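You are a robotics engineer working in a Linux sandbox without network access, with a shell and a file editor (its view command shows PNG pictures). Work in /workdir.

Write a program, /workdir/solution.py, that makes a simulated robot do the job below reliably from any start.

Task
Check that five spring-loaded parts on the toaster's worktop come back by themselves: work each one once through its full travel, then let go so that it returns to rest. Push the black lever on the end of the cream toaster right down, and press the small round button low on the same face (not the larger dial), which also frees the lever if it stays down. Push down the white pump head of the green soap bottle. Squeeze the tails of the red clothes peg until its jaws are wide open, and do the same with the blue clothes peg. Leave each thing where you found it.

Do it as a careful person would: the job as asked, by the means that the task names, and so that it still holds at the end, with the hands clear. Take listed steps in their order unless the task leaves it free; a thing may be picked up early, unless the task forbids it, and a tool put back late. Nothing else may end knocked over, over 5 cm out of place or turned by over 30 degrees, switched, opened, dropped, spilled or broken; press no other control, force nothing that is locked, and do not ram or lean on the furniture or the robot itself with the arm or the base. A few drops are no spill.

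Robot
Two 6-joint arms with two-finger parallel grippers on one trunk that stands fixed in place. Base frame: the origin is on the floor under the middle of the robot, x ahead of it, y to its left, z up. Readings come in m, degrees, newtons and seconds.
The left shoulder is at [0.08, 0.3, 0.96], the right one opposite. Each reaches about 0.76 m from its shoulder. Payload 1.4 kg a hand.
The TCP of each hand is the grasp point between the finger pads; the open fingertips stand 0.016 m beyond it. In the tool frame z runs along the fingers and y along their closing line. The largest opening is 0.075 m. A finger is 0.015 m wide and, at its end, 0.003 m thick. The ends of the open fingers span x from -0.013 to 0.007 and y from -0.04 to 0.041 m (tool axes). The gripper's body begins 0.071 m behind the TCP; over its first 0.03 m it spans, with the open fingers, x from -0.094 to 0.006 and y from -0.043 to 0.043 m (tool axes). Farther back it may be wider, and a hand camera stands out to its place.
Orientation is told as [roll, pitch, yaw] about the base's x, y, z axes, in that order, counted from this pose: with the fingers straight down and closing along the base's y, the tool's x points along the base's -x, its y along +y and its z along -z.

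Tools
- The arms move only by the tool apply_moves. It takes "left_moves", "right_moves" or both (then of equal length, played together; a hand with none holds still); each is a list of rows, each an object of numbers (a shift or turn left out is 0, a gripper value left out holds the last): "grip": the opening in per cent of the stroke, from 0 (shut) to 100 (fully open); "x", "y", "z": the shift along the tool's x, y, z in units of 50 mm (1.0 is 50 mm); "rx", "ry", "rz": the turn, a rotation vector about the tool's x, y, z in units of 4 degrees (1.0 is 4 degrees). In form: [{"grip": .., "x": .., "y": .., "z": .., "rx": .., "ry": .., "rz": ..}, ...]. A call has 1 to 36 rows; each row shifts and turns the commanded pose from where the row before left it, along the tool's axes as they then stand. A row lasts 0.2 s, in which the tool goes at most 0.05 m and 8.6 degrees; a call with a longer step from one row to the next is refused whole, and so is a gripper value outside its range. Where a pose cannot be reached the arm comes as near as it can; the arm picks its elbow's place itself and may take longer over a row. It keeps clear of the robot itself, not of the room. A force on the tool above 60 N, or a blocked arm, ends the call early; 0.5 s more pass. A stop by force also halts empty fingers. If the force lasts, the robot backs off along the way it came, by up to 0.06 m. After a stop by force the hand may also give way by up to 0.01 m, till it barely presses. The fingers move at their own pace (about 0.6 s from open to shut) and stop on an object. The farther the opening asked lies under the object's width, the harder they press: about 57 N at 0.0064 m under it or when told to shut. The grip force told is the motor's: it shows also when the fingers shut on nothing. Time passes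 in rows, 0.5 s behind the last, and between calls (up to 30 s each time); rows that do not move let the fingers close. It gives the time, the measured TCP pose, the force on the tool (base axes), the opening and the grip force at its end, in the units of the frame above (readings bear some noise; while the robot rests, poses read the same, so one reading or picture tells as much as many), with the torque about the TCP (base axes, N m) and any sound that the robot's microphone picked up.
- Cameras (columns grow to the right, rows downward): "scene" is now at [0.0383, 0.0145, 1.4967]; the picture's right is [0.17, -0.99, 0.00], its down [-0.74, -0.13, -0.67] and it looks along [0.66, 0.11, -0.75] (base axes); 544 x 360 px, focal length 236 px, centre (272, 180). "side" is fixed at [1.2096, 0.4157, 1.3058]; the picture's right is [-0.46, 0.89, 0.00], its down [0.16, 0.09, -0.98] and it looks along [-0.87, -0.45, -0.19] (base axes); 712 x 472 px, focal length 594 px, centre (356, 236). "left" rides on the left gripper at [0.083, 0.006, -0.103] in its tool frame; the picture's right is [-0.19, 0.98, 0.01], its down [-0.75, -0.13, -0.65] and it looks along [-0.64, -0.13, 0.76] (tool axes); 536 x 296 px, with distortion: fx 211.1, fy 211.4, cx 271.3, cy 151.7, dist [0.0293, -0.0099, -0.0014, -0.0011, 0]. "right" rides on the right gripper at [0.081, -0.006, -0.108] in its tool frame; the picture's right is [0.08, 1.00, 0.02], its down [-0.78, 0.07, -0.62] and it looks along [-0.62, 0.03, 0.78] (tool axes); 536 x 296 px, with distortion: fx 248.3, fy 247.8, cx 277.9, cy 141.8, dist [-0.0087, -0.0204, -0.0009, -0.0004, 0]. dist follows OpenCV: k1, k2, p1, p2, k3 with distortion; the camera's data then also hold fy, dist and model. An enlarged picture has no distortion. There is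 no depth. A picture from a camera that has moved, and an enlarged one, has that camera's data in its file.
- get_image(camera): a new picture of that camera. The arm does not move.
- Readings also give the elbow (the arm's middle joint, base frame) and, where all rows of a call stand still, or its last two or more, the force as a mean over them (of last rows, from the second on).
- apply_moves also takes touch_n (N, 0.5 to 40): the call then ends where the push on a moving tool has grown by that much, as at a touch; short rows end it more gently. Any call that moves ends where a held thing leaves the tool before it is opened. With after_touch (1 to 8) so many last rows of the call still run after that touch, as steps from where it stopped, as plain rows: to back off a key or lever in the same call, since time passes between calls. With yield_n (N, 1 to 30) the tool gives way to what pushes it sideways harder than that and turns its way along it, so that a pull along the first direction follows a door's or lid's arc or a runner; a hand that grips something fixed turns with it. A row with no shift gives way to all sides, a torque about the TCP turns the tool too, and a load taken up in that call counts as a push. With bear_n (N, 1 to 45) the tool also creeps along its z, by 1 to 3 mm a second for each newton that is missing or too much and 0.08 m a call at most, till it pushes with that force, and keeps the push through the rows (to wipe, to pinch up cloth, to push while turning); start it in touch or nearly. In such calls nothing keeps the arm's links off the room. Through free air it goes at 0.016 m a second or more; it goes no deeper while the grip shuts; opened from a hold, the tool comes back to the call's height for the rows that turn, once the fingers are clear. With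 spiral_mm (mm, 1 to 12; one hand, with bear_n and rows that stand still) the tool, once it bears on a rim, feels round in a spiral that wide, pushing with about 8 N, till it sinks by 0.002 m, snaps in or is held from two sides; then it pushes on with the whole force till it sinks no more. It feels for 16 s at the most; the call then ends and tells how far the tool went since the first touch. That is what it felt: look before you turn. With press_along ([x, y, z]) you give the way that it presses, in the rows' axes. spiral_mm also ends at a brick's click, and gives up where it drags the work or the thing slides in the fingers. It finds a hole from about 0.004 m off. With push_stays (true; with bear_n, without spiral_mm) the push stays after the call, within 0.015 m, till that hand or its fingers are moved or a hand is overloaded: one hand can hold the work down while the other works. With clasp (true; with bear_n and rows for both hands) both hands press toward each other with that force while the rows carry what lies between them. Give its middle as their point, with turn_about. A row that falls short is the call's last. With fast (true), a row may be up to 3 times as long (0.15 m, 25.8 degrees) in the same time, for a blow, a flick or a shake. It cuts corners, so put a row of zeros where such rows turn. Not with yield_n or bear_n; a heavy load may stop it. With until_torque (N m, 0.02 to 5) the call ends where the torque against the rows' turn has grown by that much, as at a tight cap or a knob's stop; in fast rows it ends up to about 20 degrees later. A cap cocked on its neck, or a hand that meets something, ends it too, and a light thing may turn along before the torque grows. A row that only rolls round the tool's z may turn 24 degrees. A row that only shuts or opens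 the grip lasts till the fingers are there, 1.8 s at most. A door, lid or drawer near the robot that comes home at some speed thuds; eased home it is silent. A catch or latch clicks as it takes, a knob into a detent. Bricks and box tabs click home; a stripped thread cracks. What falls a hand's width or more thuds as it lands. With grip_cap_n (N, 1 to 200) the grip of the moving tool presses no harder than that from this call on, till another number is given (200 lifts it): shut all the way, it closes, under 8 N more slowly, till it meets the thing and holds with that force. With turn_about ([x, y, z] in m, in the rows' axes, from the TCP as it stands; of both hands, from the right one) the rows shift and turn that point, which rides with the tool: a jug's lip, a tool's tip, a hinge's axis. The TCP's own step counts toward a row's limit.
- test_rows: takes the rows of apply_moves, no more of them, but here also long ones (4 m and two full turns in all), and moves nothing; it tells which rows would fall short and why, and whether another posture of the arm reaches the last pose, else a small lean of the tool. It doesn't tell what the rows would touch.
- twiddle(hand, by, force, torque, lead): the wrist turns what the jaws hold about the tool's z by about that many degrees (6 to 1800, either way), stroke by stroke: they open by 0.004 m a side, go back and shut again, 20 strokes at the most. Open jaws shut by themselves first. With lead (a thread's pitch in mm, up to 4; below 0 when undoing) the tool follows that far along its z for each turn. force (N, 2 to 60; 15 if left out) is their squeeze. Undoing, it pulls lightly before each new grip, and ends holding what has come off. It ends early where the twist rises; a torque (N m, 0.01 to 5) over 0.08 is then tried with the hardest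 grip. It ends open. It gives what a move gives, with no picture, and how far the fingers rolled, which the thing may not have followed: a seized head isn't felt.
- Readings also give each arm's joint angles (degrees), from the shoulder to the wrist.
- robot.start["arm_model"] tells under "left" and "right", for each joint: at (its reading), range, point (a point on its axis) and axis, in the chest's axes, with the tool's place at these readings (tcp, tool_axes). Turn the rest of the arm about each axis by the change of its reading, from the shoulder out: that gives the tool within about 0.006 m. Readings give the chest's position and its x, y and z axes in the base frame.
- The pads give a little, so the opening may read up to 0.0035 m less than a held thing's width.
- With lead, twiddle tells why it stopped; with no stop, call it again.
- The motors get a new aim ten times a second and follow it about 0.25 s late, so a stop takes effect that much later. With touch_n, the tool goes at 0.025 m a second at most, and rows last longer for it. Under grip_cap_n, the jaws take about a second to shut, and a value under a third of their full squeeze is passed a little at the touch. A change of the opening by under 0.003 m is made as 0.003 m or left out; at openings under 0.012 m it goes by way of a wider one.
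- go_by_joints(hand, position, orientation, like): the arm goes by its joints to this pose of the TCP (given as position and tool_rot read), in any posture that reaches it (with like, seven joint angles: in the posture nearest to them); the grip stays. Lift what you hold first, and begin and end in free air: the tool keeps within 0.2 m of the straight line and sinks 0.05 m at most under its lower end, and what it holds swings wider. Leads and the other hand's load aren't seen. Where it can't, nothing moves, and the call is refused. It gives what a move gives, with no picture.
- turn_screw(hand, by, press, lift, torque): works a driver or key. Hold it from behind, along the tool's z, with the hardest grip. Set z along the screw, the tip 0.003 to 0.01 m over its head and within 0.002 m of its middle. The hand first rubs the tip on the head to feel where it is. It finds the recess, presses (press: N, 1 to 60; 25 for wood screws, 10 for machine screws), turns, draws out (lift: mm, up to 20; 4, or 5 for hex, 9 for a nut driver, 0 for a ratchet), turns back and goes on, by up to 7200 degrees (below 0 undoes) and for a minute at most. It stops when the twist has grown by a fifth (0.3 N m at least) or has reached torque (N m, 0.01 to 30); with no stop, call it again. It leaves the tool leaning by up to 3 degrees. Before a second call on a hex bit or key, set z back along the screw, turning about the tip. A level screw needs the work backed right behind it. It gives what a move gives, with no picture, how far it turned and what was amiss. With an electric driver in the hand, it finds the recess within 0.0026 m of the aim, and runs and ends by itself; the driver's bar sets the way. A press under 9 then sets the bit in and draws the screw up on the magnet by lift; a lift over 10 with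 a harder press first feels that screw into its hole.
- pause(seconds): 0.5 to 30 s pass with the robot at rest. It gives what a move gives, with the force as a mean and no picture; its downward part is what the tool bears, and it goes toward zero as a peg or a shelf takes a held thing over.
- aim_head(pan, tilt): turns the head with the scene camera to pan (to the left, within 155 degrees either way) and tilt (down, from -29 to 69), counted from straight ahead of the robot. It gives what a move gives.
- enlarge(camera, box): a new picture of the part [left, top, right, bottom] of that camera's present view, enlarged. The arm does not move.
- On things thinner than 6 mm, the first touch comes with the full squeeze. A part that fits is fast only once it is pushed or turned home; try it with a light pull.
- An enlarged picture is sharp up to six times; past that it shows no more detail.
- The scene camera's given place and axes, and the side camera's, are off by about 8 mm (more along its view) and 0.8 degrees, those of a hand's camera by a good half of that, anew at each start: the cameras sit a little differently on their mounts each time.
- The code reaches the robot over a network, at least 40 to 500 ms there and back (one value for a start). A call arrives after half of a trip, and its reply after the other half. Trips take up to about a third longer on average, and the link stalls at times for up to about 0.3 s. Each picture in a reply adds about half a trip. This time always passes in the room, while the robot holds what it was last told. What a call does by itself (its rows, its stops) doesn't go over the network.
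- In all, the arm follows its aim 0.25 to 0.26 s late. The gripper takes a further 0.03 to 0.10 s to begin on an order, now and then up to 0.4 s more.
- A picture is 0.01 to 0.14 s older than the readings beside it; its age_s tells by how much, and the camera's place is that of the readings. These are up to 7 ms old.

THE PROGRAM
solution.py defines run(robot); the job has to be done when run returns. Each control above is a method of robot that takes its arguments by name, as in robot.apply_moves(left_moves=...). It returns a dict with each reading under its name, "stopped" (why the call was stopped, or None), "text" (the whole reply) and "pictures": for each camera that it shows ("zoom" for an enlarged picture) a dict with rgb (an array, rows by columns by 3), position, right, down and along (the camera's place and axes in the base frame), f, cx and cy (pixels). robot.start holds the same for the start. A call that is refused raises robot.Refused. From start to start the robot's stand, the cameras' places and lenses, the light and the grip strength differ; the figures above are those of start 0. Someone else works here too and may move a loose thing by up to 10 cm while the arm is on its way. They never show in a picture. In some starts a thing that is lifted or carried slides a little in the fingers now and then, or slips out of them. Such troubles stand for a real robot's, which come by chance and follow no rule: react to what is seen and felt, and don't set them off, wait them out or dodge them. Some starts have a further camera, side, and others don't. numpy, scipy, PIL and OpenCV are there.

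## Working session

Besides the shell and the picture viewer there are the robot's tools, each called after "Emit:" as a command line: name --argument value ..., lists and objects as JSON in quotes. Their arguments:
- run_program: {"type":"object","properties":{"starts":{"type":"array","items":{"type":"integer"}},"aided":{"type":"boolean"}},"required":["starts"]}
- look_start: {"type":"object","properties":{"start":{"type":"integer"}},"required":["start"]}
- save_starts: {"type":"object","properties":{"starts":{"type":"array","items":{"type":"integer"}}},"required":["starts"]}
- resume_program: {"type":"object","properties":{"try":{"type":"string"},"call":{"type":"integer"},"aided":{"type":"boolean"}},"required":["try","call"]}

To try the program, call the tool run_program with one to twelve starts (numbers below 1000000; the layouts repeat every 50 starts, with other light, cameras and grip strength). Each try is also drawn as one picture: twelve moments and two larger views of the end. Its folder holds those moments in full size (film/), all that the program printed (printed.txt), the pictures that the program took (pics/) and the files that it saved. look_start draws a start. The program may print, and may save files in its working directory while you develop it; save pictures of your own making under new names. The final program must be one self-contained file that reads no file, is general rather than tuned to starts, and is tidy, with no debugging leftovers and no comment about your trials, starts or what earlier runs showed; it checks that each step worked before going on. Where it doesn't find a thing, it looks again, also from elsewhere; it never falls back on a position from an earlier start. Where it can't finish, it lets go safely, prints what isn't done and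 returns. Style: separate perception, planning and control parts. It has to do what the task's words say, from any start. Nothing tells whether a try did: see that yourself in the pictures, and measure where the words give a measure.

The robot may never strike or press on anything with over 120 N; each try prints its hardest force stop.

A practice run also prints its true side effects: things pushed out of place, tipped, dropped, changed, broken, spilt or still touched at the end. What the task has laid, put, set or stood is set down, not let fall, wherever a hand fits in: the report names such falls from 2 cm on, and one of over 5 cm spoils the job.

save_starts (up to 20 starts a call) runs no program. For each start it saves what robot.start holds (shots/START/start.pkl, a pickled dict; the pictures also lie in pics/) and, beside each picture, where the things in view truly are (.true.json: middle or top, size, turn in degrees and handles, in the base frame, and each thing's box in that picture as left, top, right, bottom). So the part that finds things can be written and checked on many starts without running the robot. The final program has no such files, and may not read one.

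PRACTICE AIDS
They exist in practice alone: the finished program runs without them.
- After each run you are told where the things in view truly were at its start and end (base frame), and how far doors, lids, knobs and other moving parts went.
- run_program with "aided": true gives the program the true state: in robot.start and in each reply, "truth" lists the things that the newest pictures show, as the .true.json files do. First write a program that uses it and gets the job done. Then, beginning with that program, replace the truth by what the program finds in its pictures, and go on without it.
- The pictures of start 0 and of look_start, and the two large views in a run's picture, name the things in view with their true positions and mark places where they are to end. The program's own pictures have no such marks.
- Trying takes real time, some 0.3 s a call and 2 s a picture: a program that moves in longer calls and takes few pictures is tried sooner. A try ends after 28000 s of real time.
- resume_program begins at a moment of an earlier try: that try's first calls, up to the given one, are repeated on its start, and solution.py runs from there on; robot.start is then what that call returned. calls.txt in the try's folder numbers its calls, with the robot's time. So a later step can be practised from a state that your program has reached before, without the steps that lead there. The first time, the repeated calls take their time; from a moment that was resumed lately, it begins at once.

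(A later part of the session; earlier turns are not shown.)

Emit:
run_program --starts '[70,71,72,73,74,75,76,77,78,79]'

```text
start 70: the program ran to its end; ended at 282 s after 193 calls; force stops 0; side effects: none; picture: runs/070_start70/film.png
truly, at the start (base frame, m): toaster lever middle [0.586, -0.285, 1.044], slid to -0.0 (shut 0.0, open 0.076); toaster cancel button middle [0.544, -0.183, 0.956], slid to -0.0 (shut 0.0, open 0.002); washing-up liquid pump head middle [0.551, 0.029, 1.082], slid to -0.0 (shut 0.0, open 0.016); seventh clothes peg jaw middle [0.5, -0.056, 0.923], turned to -0.0 degrees (shut 0.0, open 16.0); ninth clothes peg jaw middle [0.426, -0.082, 0.923], turned to -0.0 degrees (shut 0.0, open 16.0); toaster browning dial middle [0.495, -0.217, 0.956], turned to 100.0 degrees (shut 0.0, open 250.0); washing-up liquid pump middle [0.566, 0.038, 0.986], turned -62.0 degrees; clothes peg middle [0.429, -0.073, 0.923], turned 81.0 degrees; toaster middle [0.606, -0.309, 1.013], turned -142.0 degrees; clothes peg middle [0.503, -0.047, 0.923], turned 76.0 degrees
truly, at the end (base frame, m): toaster lever middle [0.586, -0.285, 1.044], slid to -0.0 (shut 0.0, open 0.076); toaster cancel button middle [0.544, -0.183, 0.956], slid to -0.0 (shut 0.0, open 0.002); washing-up liquid pump head middle [0.551, 0.029, 1.082], slid to -0.0 (shut 0.0, open 0.016); seventh clothes peg jaw middle [0.509, -0.058, 0.923], turned to -0.0 degrees (shut 0.0, open 16.0); ninth clothes peg jaw middle [0.423, -0.083, 0.923], turned to -0.0 degrees (shut 0.0, open 16.0); toaster browning dial middle [0.495, -0.217, 0.956], turned to 100.0 degrees (shut 0.0, open 250.0); toaster middle [0.606, -0.309, 1.013], turned -142.0 degrees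; clothes peg middle [0.426, -0.075, 0.923], turned 79.0 degrees; hood isolator switch middle [0.606, -0.536, 1.214], turned to 0.0 degrees (shut 0.0, open 50.0); fridge isolator switch middle [0.638, -0.511, 1.214], turned to 0.0 degrees (shut 0.0, open 50.0); clothes peg middle [0.512, -0.05, 0.923], turned 76.0 degrees; oven isolator switch middle [0.669, -0.486, 1.214], turned to 0.0 degrees (shut 0.0, open 50.0); washing-up liquid pump middle [0.566, 0.038, 0.986], turned -62.0 degrees; dishwasher isolator switch middle [0.7, -0.462, 1.214], turned to 0.0 degrees (shut 0.0, open 50.0)
truly, parts that move: toaster lever slides from 0 (shut) to 76 (open) mm: -0 at the start, -0 to 76 on the way, -0 at the end; toaster cancel button slides from 0 (shut) to 2 (open) mm: -0 at the start, -0 to 2 on the way, -0 at the end; washing-up liquid pump head slides from 0 (shut) to 16 (open) mm: -0 at the start, -0 to 16 on the way, -0 at the end; seventh clothes peg jaw turns from 0 (shut) to 16 (open) degrees: -0 at the start, -0 to 16 on the way, -0 at the end; ninth clothes peg jaw turns from 0 (shut) to 16 (open) degrees: -0 at the start, -0 to 16 on the way, -0 at the end; toaster browning dial turns from 0 (shut) to 250 (open) degrees: 100 at the start, 100 to 100 on the way, 100 at the end; hood isolator switch turns from 0 (shut) to 50 (open) degrees: 0 at the start, 0 to 0 on the way, 0 at the end; fridge isolator switch turns from 0 (shut) to 50 (open) degrees: 0 at the start, 0 to 0 on the way, 0 at the end
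All five parts came back.

start 71: the program ran to its end; ended at 268 s after 199 calls; force stops 0; side effects: spilled 3 ml or g; picture: runs/070_start71/film.png
truly, at the start (base frame, m): toaster lever middle [0.654, -0.197, 1.027], slid to -0.0 (shut 0.0, open 0.076); washing-up liquid pump head middle [0.644, 0.136, 1.065], slid to -0.0 (shut 0.0, open 0.016); seventh clothes peg jaw middle [0.515, 0.057, 0.906], turned to -0.0 degrees (shut 0.0, open 16.0); ninth clothes peg jaw middle [0.496, -0.01, 0.906], turned to -0.0 degrees (shut 0.0, open 16.0); toaster browning dial middle [0.56, -0.133, 0.939], turned to 100.0 degrees (shut 0.0, open 250.0); clothes peg middle [0.52, 0.066, 0.906], turned 66.0 degrees; toaster middle [0.674, -0.22, 0.996], turned -139.0 degrees; clothes peg middle [0.501, -0.002, 0.906], turned 67.0 degrees; washing-up liquid pump middle [0.662, 0.133, 0.969], turned -100.0 degrees; baking cupboard right door middle [0.444, 0.081, 0.5], turned to 0.0 degrees (shut 0.0, open 100.0)
truly, at the end (base frame, m): toaster lever middle [0.654, -0.197, 1.027], slid to -0.0 (shut 0.0, open 0.076); toaster cancel button middle [0.608, -0.097, 0.939], slid to -0.0 (shut 0.0, open 0.002); washing-up liquid pump head middle [0.644, 0.136, 1.065], slid to -0.0 (shut 0.0, open 0.016); seventh clothes peg jaw middle [0.515, 0.056, 0.906], turned to -0.0 degrees (shut 0.0, open 16.0); ninth clothes peg jaw middle [0.496, -0.009, 0.906], turned to -0.0 degrees (shut 0.0, open 16.0); toaster browning dial middle [0.56, -0.133, 0.939], turned to 100.0 degrees (shut 0.0, open 250.0); toaster middle [0.674, -0.22, 0.996], turned -139.0 degrees; clothes peg middle [0.52, 0.064, 0.906], turned 66.0 degrees; washing-up liquid pump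 middle [0.662, 0.133, 0.969], turned -100.0 degrees; clothes peg middle [0.5, -0.001, 0.906], turned 67.0 degrees
truly, parts that move: toaster lever slides from 0 (shut) to 76 (open) mm: -0 at the start, -0 to 76 on the way, -0 at the end; washing-up liquid pump head slides from 0 (shut) to 16 (open) mm: -0 at the start, -0 to 16 on the way, -0 at the end; seventh clothes peg jaw turns from 0 (shut) to 16 (open) degrees: -0 at the start, -0 to 16 on the way, -0 at the end; ninth clothes peg jaw turns from 0 (shut) to 16 (open) degrees: -0 at the start, -0 to 16 on the way, -0 at the end; toaster browning dial turns from 0 (shut) to 250 (open) degrees: 100 at the start, 100 to 100 on the way, 100 at the end; baking cupboard right door turns from 0 (shut) to 100 (open) degrees: 0 at the start, 0 to 0 on the way, 0 at the end; toaster cancel button slides from 0 (shut) to 2 (open) mm: -0 at the start, -0 to 2 on the way, -0 at the end; kettle switch turns from 0 (shut) to 14 (open) degrees: 0 at the start, 0 to 0 on the way, 0 at the end
toaster lever: the toaster is not where it was seen
All five parts came back.

start 72: the program ran to its end; ended at 311 s after 178 calls; force stops 0; side effects: none; picture: runs/070_start72/film.png
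truly, at the start (base frame, m): toaster lever middle [0.644, -0.209, 1.029], slid to -0.0 (shut 0.0, open 0.076); toaster cancel button middle [0.596, -0.11, 0.94], slid to -0.0 (shut 0.0, open 0.002); washing-up liquid pump head middle [0.561, 0.129, 1.066], slid to -0.0 (shut 0.0, open 0.016); seventh clothes peg jaw middle [0.498, 0.105, 0.907], turned to -0.0 degrees (shut 0.0, open 16.0); ninth clothes peg jaw middle [0.488, -0.01, 0.907], turned to -0.0 degrees (shut 0.0, open 16.0); clothes peg middle [0.507, 0.104, 0.907], turned 1.0 degrees; washing-up liquid pump middle [0.577, 0.136, 0.97], turned -66.0 degrees; toaster browning dial middle [0.549, -0.147, 0.94], turned to 100.0 degrees (shut 0.0, open 250.0); clothes peg middle [0.493, -0.002, 0.907], turned 65.0 degrees; toaster middle [0.665, -0.232, 0.997], turned -138.0 degrees; saucepan middle [0.775, 0.287, 0.951], turned -169.0 degrees
truly, at the end (base frame, m): toaster lever middle [0.644, -0.209, 1.029], slid to -0.0 (shut 0.0, open 0.076); toaster cancel button middle [0.596, -0.11, 0.94], slid to -0.0 (shut 0.0, open 0.002); washing-up liquid pump head middle [0.561, 0.129, 1.066], slid to -0.0 (shut 0.0, open 0.016); seventh clothes peg jaw middle [0.493, 0.11, 0.907], turned to -0.0 degrees (shut 0.0, open 16.0); ninth clothes peg jaw middle [0.49, -0.008, 0.907], turned to -0.0 degrees (shut 0.0, open 16.0); toaster browning dial middle [0.549, -0.147, 0.94], turned to 100.0 degrees (shut 0.0, open 250.0); clothes peg middle [0.502, 0.109, 0.907], turned 1.0 degrees; washing-up liquid pump middle [0.577, 0.136, 0.97], turned -66.0 degrees; toaster middle [0.665, -0.232, 0.997], turned -138.0 degrees; hood isolator switch middle [0.678, -0.458, 1.198], turned to 0.0 degrees (shut 0.0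, open 50.0); fridge isolator switch middle [0.708, -0.432, 1.198], turned to 0.0 degrees (shut 0.0, open 50.0); clothes peg middle [0.495, 0.0, 0.907], turned 65.0 degrees; oven isolator switch middle [0.738, -0.405, 1.198], turned to 0.0 degrees (shut 0.0, open 50.0); dishwasher isolator switch middle [0.768, -0.379, 1.198], turned to 0.0 degrees (shut 0.0, open 50.0)
truly, parts that move: toaster lever slides from 0 (shut) to 76 (open) mm: -0 at the start, -0 to 76 on the way, -0 at the end; toaster cancel button slides from 0 (shut) to 2 (open) mm: -0 at the start, -0 to 2 on the way, -0 at the end; washing-up liquid pump head slides from 0 (shut) to 16 (open) mm: -0 at the start, -0 to 16 on the way, -0 at the end; seventh clothes peg jaw turns from 0 (shut) to 16 (open) degrees: -0 at the start, -0 to 16 on the way, -0 at the end; ninth clothes peg jaw turns from 0 (shut) to 16 (open) degrees: -0 at the start, -0 to 16 on the way, -0 at the end; toaster browning dial turns from 0 (shut) to 250 (open) degrees: 100 at the start, 100 to 100 on the way, 100 at the end; hood isolator switch turns from 0 (shut) to 50 (open) degrees: 0 at the start, 0 to 0 on the way, 0 at the end; fridge isolator switch turns from 0 (shut) to 50 (open) degrees: 0 at the start, 0 to 0 on the way, 0 at the end
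All five parts came back.

start 73: the program ran to its end; ended at 286 s after 191 calls; force stops 0; side effects: none; picture: runs/070_start73/film.png
truly, at the start (base frame, m): toaster lever middle [0.689, -0.201, 1.029], slid to -0.0 (shut 0.0, open 0.076); toaster cancel button middle [0.628, -0.11, 0.941], slid to -0.0 (shut 0.0, open 0.002); washing-up liquid pump head middle [0.549, 0.087, 1.067], slid to -0.0 (shut 0.0, open 0.016); seventh clothes peg jaw middle [0.546, 0.014, 0.907], turned to -0.0 degrees (shut 0.0, open 16.0); ninth clothes peg jaw middle [0.396, -0.052, 0.907], turned to -0.0 degrees (shut 0.0, open 16.0); clothes peg middle [0.404, -0.055, 0.907], turned -9.0 degrees; toaster browning dial middle [0.586, -0.154, 0.941], turned to 100.0 degrees (shut 0.0, open 250.0); washing-up liquid pump middle [0.562, 0.099, 0.97], turned -45.0 degrees; clothes peg middle [0.546, 0.022, 0.907], turned 99.0 degrees; toaster middle [0.713, -0.222, 0.998], turned -130.0 degrees
truly, at the end (base frame, m): toaster lever middle [0.689, -0.201, 1.029], slid to -0.0 (shut 0.0, open 0.076); toaster cancel button middle [0.628, -0.11, 0.941], slid to -0.0 (shut 0.0, open 0.002); washing-up liquid pump head middle [0.549, 0.087, 1.067], slid to -0.0 (shut 0.0, open 0.016); seventh clothes peg jaw middle [0.55, 0.015, 0.907], turned to -0.0 degrees (shut 0.0, open 16.0); ninth clothes peg jaw middle [0.398, -0.054, 0.907], turned to -0.0 degrees (shut 0.0, open 16.0); toaster browning dial middle [0.586, -0.154, 0.941], turned to 100.0 degrees (shut 0.0, open 250.0); clothes peg middle [0.406, -0.056, 0.907], turned -10.0 degrees; washing-up liquid pump middle [0.562, 0.099, 0.97], turned -45.0 degrees; toaster middle [0.713, -0.222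, 0.998], turned -130.0 degrees; clothes peg middle [0.55, 0.024, 0.907], turned 99.0 degrees
truly, parts that move: toaster lever slides from 0 (shut) to 76 (open) mm: -0 at the start, -0 to 76 on the way, -0 at the end; toaster cancel button slides from 0 (shut) to 2 (open) mm: -0 at the start, -0 to 2 on the way, -0 at the end; washing-up liquid pump head slides from 0 (shut) to 16 (open) mm: -0 at the start, -0 to 16 on the way, -0 at the end; seventh clothes peg jaw turns from 0 (shut) to 16 (open) degrees: -0 at the start, -0 to 16 on the way, -0 at the end; ninth clothes peg jaw turns from 0 (shut) to 16 (open) degrees: -0 at the start, -0 to 16 on the way, -0 at the end; toaster browning dial turns from 0 (shut) to 250 (open) degrees: 100 at the start, 100 to 100 on the way, 100 at the end; kettle switch turns from 0 (shut) to 14 (open) degrees: 0 at the start, 0 to 0 on the way, 0 at the end; hood isolator switch turns from 0 (shut) to 50 (open) degrees: 0 at the start, 0 to 0 on the way, 0 at the end
All five parts came back.

start 74: the program ran to its end; ended at 435 s after 231 calls; force stops 0; side effects: none; picture: runs/070_start74/film.png
truly, at the start (base frame, m): toaster lever middle [0.663, -0.303, 1.033], slid to -0.0 (shut 0.0, open 0.076); toaster cancel button middle [0.617, -0.203, 0.945], slid to -0.0 (shut 0.0, open 0.002); washing-up liquid pump head middle [0.63, -0.02, 1.071], slid to -0.0 (shut 0.0, open 0.016); seventh clothes peg jaw middle [0.553, -0.062, 0.912], turned to -0.0 degrees (shut 0.0, open 16.0); ninth clothes peg jaw middle [0.433, -0.108, 0.912], turned to -0.0 degrees (shut 0.0, open 16.0); clothes peg middle [0.441, -0.112, 0.912], turned -16.0 degrees; toaster browning dial middle [0.569, -0.239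, 0.945], turned to 100.0 degrees (shut 0.0, open 250.0); clothes peg middle [0.562, -0.065, 0.912], turned -12.0 degrees; toaster middle [0.683, -0.327, 1.002], turned -140.0 degrees; washing-up liquid pump middle [0.643, -0.009, 0.974], turned -49.0 degrees
truly, at the end (base frame, m): toaster lever middle [0.664, -0.304, 1.033], slid to -0.0 (shut 0.0, open 0.076); toaster cancel button middle [0.62, -0.204, 0.945], slid to -0.0 (shut 0.0, open 0.002); washing-up liquid pump head middle [0.63, -0.02, 1.071], slid to -0.0 (shut 0.0, open 0.016); seventh clothes peg jaw middle [0.55, -0.06, 0.912], turned to -0.0 degrees (shut 0.0, open 16.0); ninth clothes peg jaw middle [0.468, -0.107, 0.912], turned to -0.0 degrees (shut 0.0, open 16.0); toaster browning dial middle [0.571, -0.239, 0.945], turned to 100.0 degrees (shut 0.0, open 250.0); clothes peg middle [0.477, -0.109, 0.912], turned -9.0 degrees; toaster middle [0.684, -0.328, 1.002], turned -140.0 degrees; clothes peg middle [0.558, -0.063, 0.912], turned -12.0 degrees
truly, parts that move: toaster lever slides from 0 (shut) to 76 (open) mm: -0 at the start, -0 to 76 on the way, -0 at the end; toaster cancel button slides from 0 (shut) to 2 (open) mm: -0 at the start, -0 to 2 on the way, -0 at the end; washing-up liquid pump head slides from 0 (shut) to 16 (open) mm: -0 at the start, -0 to 16 on the way, -0 at the end; seventh clothes peg jaw turns from 0 (shut) to 16 (open) degrees: -0 at the start, -0 to 16 on the way, -0 at the end; ninth clothes peg jaw turns from 0 (shut) to 16 (open) degrees: -0 at the start, -0 to 16 on the way, -0 at the end; toaster browning dial turns from 0 (shut) to 250 (open) degrees: 100 at the start, 100 to 100 on the way, 100 at the end; kettle lid turns from 0 (shut) to 82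 (open) degrees: -0 at the start, -0 to -0 on the way, -0 at the end; kettle switch turns from 0 (shut) to 14 (open) degrees: 0 at the start, 0 to 0 on the way, 0 at the end
blue peg: it does not lie as it was found
All five parts came back.

start 75: the program ran to its end; ended at 274 s after 176 calls; force stops 0; side effects: none; picture: runs/070_start75/film.png
truly, at the start (base frame, m): toaster lever middle [0.607, -0.232, 1.046], slid to -0.0 (shut 0.0, open 0.076); toaster cancel button middle [0.555, -0.135, 0.957], slid to -0.0 (shut 0.0, open 0.002); washing-up liquid pump head middle [0.514, 0.11, 1.083], slid to -0.0 (shut 0.0, open 0.016); seventh clothes peg jaw middle [0.527, 0.023, 0.925], turned to -0.0 degrees (shut 0.0, open 16.0); ninth clothes peg jaw middle [0.382, -0.127, 0.925], turned to -0.0 degrees (shut 0.0, open 16.0); washing-up liquid pump middle [0.53, 0.118, 0.987], turned -63.0 degrees; toaster browning dial middle [0.509, -0.174, 0.957], turned to 100.0 degrees (shut 0.0, open 250.0); clothes peg middle [0.392, -0.126, 0.925], turned 12.0 degrees; clothes peg middle [0.534, 0.029, 0.925], turned 44.0 degrees; toaster middle [0.628, -0.255, 1.014], turned -136.0 degrees; saucepan middle [0.723, 0.303, 0.968], turned 174.0 degrees; saucepan lid middle [0.805, 0.294, 1.035], turned 174.0 degrees; hood isolator switch middle [0.651, -0.48, 1.215], turned to 0.0 degrees (shut 0.0, open 50.0); fridge isolator switch middle [0.68, -0.452, 1.215], turned to 0.0 degrees (shut 0.0, open 50.0)
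truly, at the end (base frame, m): toaster lever middle [0.607, -0.232, 1.046], slid to -0.0 (shut 0.0, open 0.076); toaster cancel button middle [0.555, -0.135, 0.957], slid to -0.0 (shut 0.0, open 0.002); washing-up liquid pump head middle [0.514, 0.11, 1.084], slid to -0.0 (shut 0.0, open 0.016); seventh clothes peg jaw middle [0.524, 0.022, 0.925], turned to -0.0 degrees (shut 0.0, open 16.0); ninth clothes peg jaw middle [0.383, -0.127, 0.925], turned to -0.0 degrees (shut 0.0, open 16.0); toaster browning dial middle [0.509, -0.174, 0.957], turned to 100.0 degrees (shut 0.0, open 250.0); clothes peg middle [0.392, -0.126, 0.925], turned 12.0 degrees; toaster middle [0.628, -0.255, 1.014], turned -136.0 degrees; washing-up liquid pump middle [0.53, 0.118, 0.987], turned -62.0 degrees; hood isolator switch middle [0.651, -0.48, 1.215], turned to 0.0 degrees (shut 0.0, open 50.0); fridge isolator switch middle [0.68, -0.452, 1.215], turned to 0.0 degrees (shut 0.0, open 50.0); clothes peg middle [0.532, 0.028, 0.925], turned 44.0 degrees; oven isolator switch middle [0.708, -0.425, 1.215], turned to 0.0 degrees (shut 0.0, open 50.0); dishwasher isolator switch middle [0.737, -0.397, 1.215], turned to 0.0 degrees (shut 0.0, open 50.0)
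truly, parts that move: toaster lever slides from 0 (shut) to 76 (open) mm: -0 at the start, -0 to 76 on the way, -0 at the end; toaster cancel button slides from 0 (shut) to 2 (open) mm: -0 at the start, -0 to 2 on the way, -0 at the end; washing-up liquid pump head slides from 0 (shut) to 16 (open) mm: -0 at the start, -0 to 16 on the way, -0 at the end; seventh clothes peg jaw turns from 0 (shut) to 16 (open) degrees: -0 at the start, -0 to 16 on the way, -0 at the end; ninth clothes peg jaw turns from 0 (shut) to 16 (open) degrees: -0 at the start, -0 to 16 on the way, -0 at the end; toaster browning dial turns from 0 (shut) to 250 (open) degrees: 100 at the start, 100 to 100 on the way, 100 at the end; hood isolator switch turns from 0 (shut) to 50 (open) degrees: 0 at the start, 0 to 0 on the way, 0 at the end; fridge isolator switch turns from 0 (shut) to 50 (open) degrees: 0 at the start, 0 to 0 on the way, 0 at the end
toaster lever: the toaster is not where it was seen
All five parts came back.

start 76: the program ran to its end; ended at 252 s after 162 calls; force stops 0; side effects: none; picture: runs/070_start76/film.png
truly, at the start (base frame, m): toaster lever middle [0.655, -0.111, 1.033], slid to -0.0 (shut 0.0, open 0.076); toaster cancel button middle [0.595, -0.018, 0.944], slid to -0.0 (shut 0.0, open 0.002); washing-up liquid pump head middle [0.586, 0.274, 1.07], slid to -0.0 (shut 0.0, open 0.016); seventh clothes peg jaw middle [0.565, 0.127, 0.911], turned to -0.0 degrees (shut 0.0, open 16.0); ninth clothes peg jaw middle [0.444, -0.001, 0.911], turned to -0.0 degrees (shut 0.0, open 16.0); washing-up liquid pump middle [0.596, 0.288, 0.974], turned -37.0 degrees; clothes peg middle [0.564, 0.136, 0.911], turned 102.0 degrees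; toaster browning dial middle [0.553, -0.061, 0.944], turned to 100.0 degrees (shut 0.0, open 250.0); clothes peg middle [0.45, 0.007, 0.911], turned 57.0 degrees; toaster middle [0.678, -0.131, 1.001], turned -131.0 degrees; saucepan middle [0.711, 0.411, 0.955], turned -179.0 degrees; baking cupboard right door middle [0.408, 0.135, 0.505], turned to 0.0 degrees (shut 0.0, open 100.0); saucepan lid middle [0.794, 0.413, 1.022], turned -179.0 degrees
truly, at the end (base frame, m): toaster lever middle [0.655, -0.111, 1.033], slid to -0.0 (shut 0.0, open 0.076); toaster cancel button middle [0.595, -0.018, 0.944], slid to -0.0 (shut 0.0, open 0.002); washing-up liquid pump head middle [0.586, 0.274, 1.07], slid to -0.0 (shut 0.0, open 0.016); seventh clothes peg jaw middle [0.564, 0.133, 0.911], turned to -0.0 degrees (shut 0.0, open 16.0); ninth clothes peg jaw middle [0.443, -0.002, 0.911], turned to -0.0 degrees (shut 0.0, open 16.0); washing-up liquid pump middle [0.596, 0.288, 0.974], turned -37.0 degrees; clothes peg middle [0.563, 0.142, 0.911], turned 102.0 degrees; toaster browning dial middle [0.553, -0.061, 0.944], turned to 100.0 degrees (shut 0.0, open 250.0); clothes peg middle [0.449, 0.005, 0.911], turned 58.0 degrees; toaster middle [0.678, -0.131, 1.001], turned -131.0 degrees
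truly, parts that move: toaster lever slides from 0 (shut) to 76 (open) mm: -0 at the start, -0 to 76 on the way, -0 at the end; toaster cancel button slides from 0 (shut) to 2 (open) mm: -0 at the start, -0 to 2 on the way, -0 at the end; washing-up liquid pump head slides from 0 (shut) to 16 (open) mm: -0 at the start, -0 to 16 on the way, -0 at the end; seventh clothes peg jaw turns from 0 (shut) to 16 (open) degrees: -0 at the start, -0 to 16 on the way, -0 at the end; ninth clothes peg jaw turns from 0 (shut) to 16 (open) degrees: -0 at the start, -0 to 16 on the way, -0 at the end; toaster browning dial turns from 0 (shut) to 250 (open) degrees: 100 at the start, 100 to 100 on the way, 100 at the end; baking cupboard right door turns from 0 (shut) to 100 (open) degrees: 0 at the start, 0 to 0 on the way, 0 at the end; hood isolator switch turns from 0 (shut) to 50 (open) degrees: 0 at the start, 0 to 0 on the way, 0 at the end
All five parts came back.

start 77: the program ran to its end; ended at 280 s after 159 calls; force stops 0; side effects: none; picture: runs/070_start77/film.png
truly, at the start (base frame, m): toaster lever middle [0.649, -0.265, 1.04], slid to -0.0 (shut 0.0, open 0.076); toaster cancel button middle [0.599, -0.168, 0.951], slid to -0.0 (shut 0.0, open 0.002); washing-up liquid pump head middle [0.543, 0.09, 1.077], slid to -0.0 (shut 0.0, open 0.016); seventh clothes peg jaw middle [0.573, -0.03, 0.918], turned to -0.0 degrees (shut 0.0, open 16.0); ninth clothes peg jaw middle [0.489, -0.082, 0.918], turned to -0.0 degrees (shut 0.0, open 16.0); toaster browning dial middle [0.553, -0.206, 0.951], turned to 100.0 degrees (shut 0.0, open 250.0); washing-up liquid pump middle [0.56, 0.096, 0.981], turned -68.0 degrees; clothes peg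 middle [0.493, -0.074, 0.918], turned 71.0 degrees; clothes peg middle [0.577, -0.021, 0.918], turned 72.0 degrees; toaster middle [0.67, -0.288, 1.008], turned -137.0 degrees; saucepan middle [0.8, 0.169, 0.962], turned -93.0 degrees; saucepan lid middle [0.805, 0.252, 1.029], turned -93.0 degrees
truly, at the end (base frame, m): toaster lever middle [0.649, -0.265, 1.04], slid to -0.0 (shut 0.0, open 0.076); toaster cancel button middle [0.599, -0.168, 0.951], slid to -0.0 (shut 0.0, open 0.002); washing-up liquid pump head middle [0.543, 0.09, 1.077], slid to -0.0 (shut 0.0, open 0.016); seventh clothes peg jaw middle [0.574, -0.036, 0.918], turned to -0.0 degrees (shut 0.0, open 16.0); ninth clothes peg jaw middle [0.49, -0.081, 0.918], turned to -0.0 degrees (shut 0.0, open 16.0); toaster browning dial middle [0.553, -0.206, 0.951], turned to 100.0 degrees (shut 0.0, open 250.0); toaster middle [0.67, -0.288, 1.008], turned -137.0 degrees; washing-up liquid pump middle [0.56, 0.096, 0.981], turned -68.0 degrees; clothes peg middle [0.494, -0.073, 0.919], turned 71.0 degrees; clothes peg middle [0.578, -0.027, 0.919], turned 72.0 degrees
truly, parts that move: toaster lever slides from 0 (shut) to 76 (open) mm: -0 at the start, -0 to 76 on the way, -0 at the end; toaster cancel button slides from 0 (shut) to 2 (open) mm: -0 at the start, -0 to 2 on the way, -0 at the end; washing-up liquid pump head slides from 0 (shut) to 16 (open) mm: -0 at the start, -0 to 16 on the way, -0 at the end; seventh clothes peg jaw turns from 0 (shut) to 16 (open) degrees: -0 at the start, -0 to 16 on the way, -0 at the end; ninth clothes peg jaw turns from 0 (shut) to 16 (open) degrees: -0 at the start, -0 to 16 on the way, -0 at the end; toaster browning dial turns from 0 (shut) to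 250 (open) degrees: 100 at the start, 100 to 100 on the way, 100 at the end; fridge isolator switch turns from 0 (shut) to 50 (open) degrees: 0 at the start, 0 to 0 on the way, 0 at the end; oven isolator switch turns from 0 (shut) to 50 (open) degrees: 0 at the start, 0 to 0 on the way, 0 at the end
All five parts came back.

start 78: the program ran to its end; ended at 287 s after 185 calls; force stops 0; side effects: none; picture: runs/070_start78/film.png
truly, at the start (base frame, m): toaster lever middle [0.665, -0.188, 1.043], slid to -0.0 (shut 0.0, open 0.076); washing-up liquid pump head middle [0.613, 0.137, 1.081], slid to -0.0 (shut 0.0, open 0.016); seventh clothes peg jaw middle [0.487, 0.062, 0.921], turned to -0.0 degrees (shut 0.0, open 16.0); ninth clothes peg jaw middle [0.499, -0.032, 0.921], turned to -0.0 degrees (shut 0.0, open 16.0); clothes peg middle [0.495, 0.06, 0.921], turned -11.0 degrees; washing-up liquid pump middle [0.631, 0.136, 0.984], turned -93.0 degrees; toaster browning dial middle [0.563, -0.139, 0.955], turned to 100.0 degrees (shut 0.0, open 250.0); clothes peg middle [0.505, -0.026, 0.921], turned 56.0 degrees; toaster middle [0.689, -0.209, 1.012], turned -131.0 degrees; saucepan middle [0.744, 0.332, 0.966], turned -167.0 degrees; baking cupboard right door middle [0.419, 0.057, 0.516], turned to 0.0 degrees (shut 0.0, open 100.0); saucepan lid middle [0.825, 0.351, 1.032], turned -167.0 degrees
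truly, at the end (base frame, m): toaster lever middle [0.666, -0.189, 1.043], slid to -0.0 (shut 0.0, open 0.076); toaster cancel button middle [0.607, -0.096, 0.955], slid to -0.0 (shut 0.0, open 0.002); washing-up liquid pump head middle [0.613, 0.137, 1.081], slid to -0.0 (shut 0.0, open 0.016); seventh clothes peg jaw middle [0.484, 0.064, 0.921], turned to -0.0 degrees (shut 0.0, open 16.0); ninth clothes peg jaw middle [0.5, -0.032, 0.921], turned to -0.0 degrees (shut 0.0, open 16.0); toaster browning dial middle [0.564, -0.139, 0.955], turned to 100.0 degrees (shut 0.0, open 250.0); clothes peg middle [0.492, 0.062, 0.921], turned -9.0 degrees; washing-up liquid pump middle [0.631, 0.136, 0.984], turned -93.0 degrees; toaster middle [0.689, -0.209, 1.012], turned -132.0 degrees; clothes peg middle [0.505, -0.026, 0.921], turned 57.0 degrees; hood isolator switch middle [0.73, -0.432, 1.213], turned to 0.0 degrees (shut 0.0, open 50.0); fridge isolator switch middle [0.756, -0.402, 1.213], turned to 0.0 degrees (shut 0.0, open 50.0)
truly, parts that move: toaster lever slides from 0 (shut) to 76 (open) mm: -0 at the start, -0 to 76 on the way, -0 at the end; washing-up liquid pump head slides from 0 (shut) to 16 (open) mm: -0 at the start, -0 to 16 on the way, -0 at the end; seventh clothes peg jaw turns from 0 (shut) to 16 (open) degrees: -0 at the start, -0 to 16 on the way, -0 at the end; ninth clothes peg jaw turns from 0 (shut) to 16 (open) degrees: -0 at the start, -0 to 16 on the way, -0 at the end; toaster browning dial turns from 0 (shut) to 250 (open) degrees: 100 at the start, 100 to 100 on the way, 100 at the end; baking cupboard right door turns from 0 (shut) to 100 (open) degrees: 0 at the start, 0 to 0 on the way, 0 at the end; hood isolator switch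 turns from 0 (shut) to 50 (open) degrees: 0 at the start, 0 to 0 on the way, 0 at the end; fridge isolator switch turns from 0 (shut) to 50 (open) degrees: 0 at the start, 0 to 0 on the way, 0 at the end
All five parts came back.

start 79: the program ran to its end; ended at 229 s after 169 calls; force stops 0; side effects: none; picture: runs/070_start79/film.png
truly, at the start (base frame, m): toaster lever middle [0.644, -0.187, 1.042], slid to -0.0 (shut 0.0, open 0.076); toaster cancel button middle [0.59, -0.091, 0.954], slid to -0.0 (shut 0.0, open 0.002); washing-up liquid pump head middle [0.54, 0.126, 1.08], slid to -0.0 (shut 0.0, open 0.016); seventh clothes peg jaw middle [0.489, 0.053, 0.921], turned to -0.0 degrees (shut 0.0, open 16.0); ninth clothes peg jaw middle [0.469, -0.026, 0.921], turned to -0.0 degrees (shut 0.0, open 16.0); washing-up liquid pump middle [0.546, 0.143, 0.983], turned -18.0 degrees; clothes peg middle [0.491, 0.062, 0.921], turned 85.0 degrees; toaster browning dial middle [0.545, -0.131, 0.954], turned to 100.0 degrees (shut 0.0, open 250.0); clothes peg middle [0.473, -0.018, 0.921], turned 71.0 degrees; toaster middle [0.666, -0.209, 1.011], turned -135.0 degrees; baking cupboard right door middle [0.414, 0.074, 0.515], turned to 0.0 degrees (shut 0.0, open 100.0); saucepan middle [0.768, 0.309, 0.964], turned 179.0 degrees
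truly, at the end (base frame, m): toaster lever middle [0.644, -0.187, 1.042], slid to -0.0 (shut 0.0, open 0.076); toaster cancel button middle [0.59, -0.091, 0.954], slid to -0.0 (shut 0.0, open 0.002); washing-up liquid pump head middle [0.54, 0.126, 1.08], slid to -0.0 (shut 0.0, open 0.016); seventh clothes peg jaw middle [0.49, 0.059, 0.921], turned to -0.0 degrees (shut 0.0, open 16.0); ninth clothes peg jaw middle [0.47, -0.026, 0.921], turned to -0.0 degrees (shut 0.0, open 16.0); washing-up liquid pump middle [0.546, 0.143, 0.983], turned -18.0 degrees; toaster browning dial middle [0.545, -0.131, 0.954], turned to 100.0 degrees (shut 0.0, open 250.0); clothes peg middle [0.492, 0.067, 0.921], turned 84.0 degrees; toaster middle [0.666, -0.209, 1.011], turned -135.0 degrees; clothes peg middle [0.473, -0.018, 0.921], turned 72.0 degrees; oven isolator switch middle [0.749, -0.378, 1.212], turned to 0.0 degrees (shut 0.0, open 50.0)
truly, parts that move: toaster lever slides from 0 (shut) to 76 (open) mm: -0 at the start, -0 to 76 on the way, -0 at the end; toaster cancel button slides from 0 (shut) to 2 (open) mm: -0 at the start, -0 to 2 on the way, -0 at the end; washing-up liquid pump head slides from 0 (shut) to 16 (open) mm: -0 at the start, -0 to 16 on the way, -0 at the end; seventh clothes peg jaw turns from 0 (shut) to 16 (open) degrees: -0 at the start, -0 to 16 on the way, -0 at the end; ninth clothes peg jaw turns from 0 (shut) to 16 (open) degrees: -0 at the start, -0 to 16 on the way, -0 at the end; toaster browning dial turns from 0 (shut) to 250 (open) degrees: 100 at the start, 100 to 100 on the way, 100 at the end; baking cupboard right door turns from 0 (shut) to 100 (open) degrees: 0 at the start, 0 to 0 on the way, 0 at the end; hood isolator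 switch turns from 0 (shut) to 50 (open) degrees: 0 at the start, 0 to 0 on the way, 0 at the end
All five parts came back.
```

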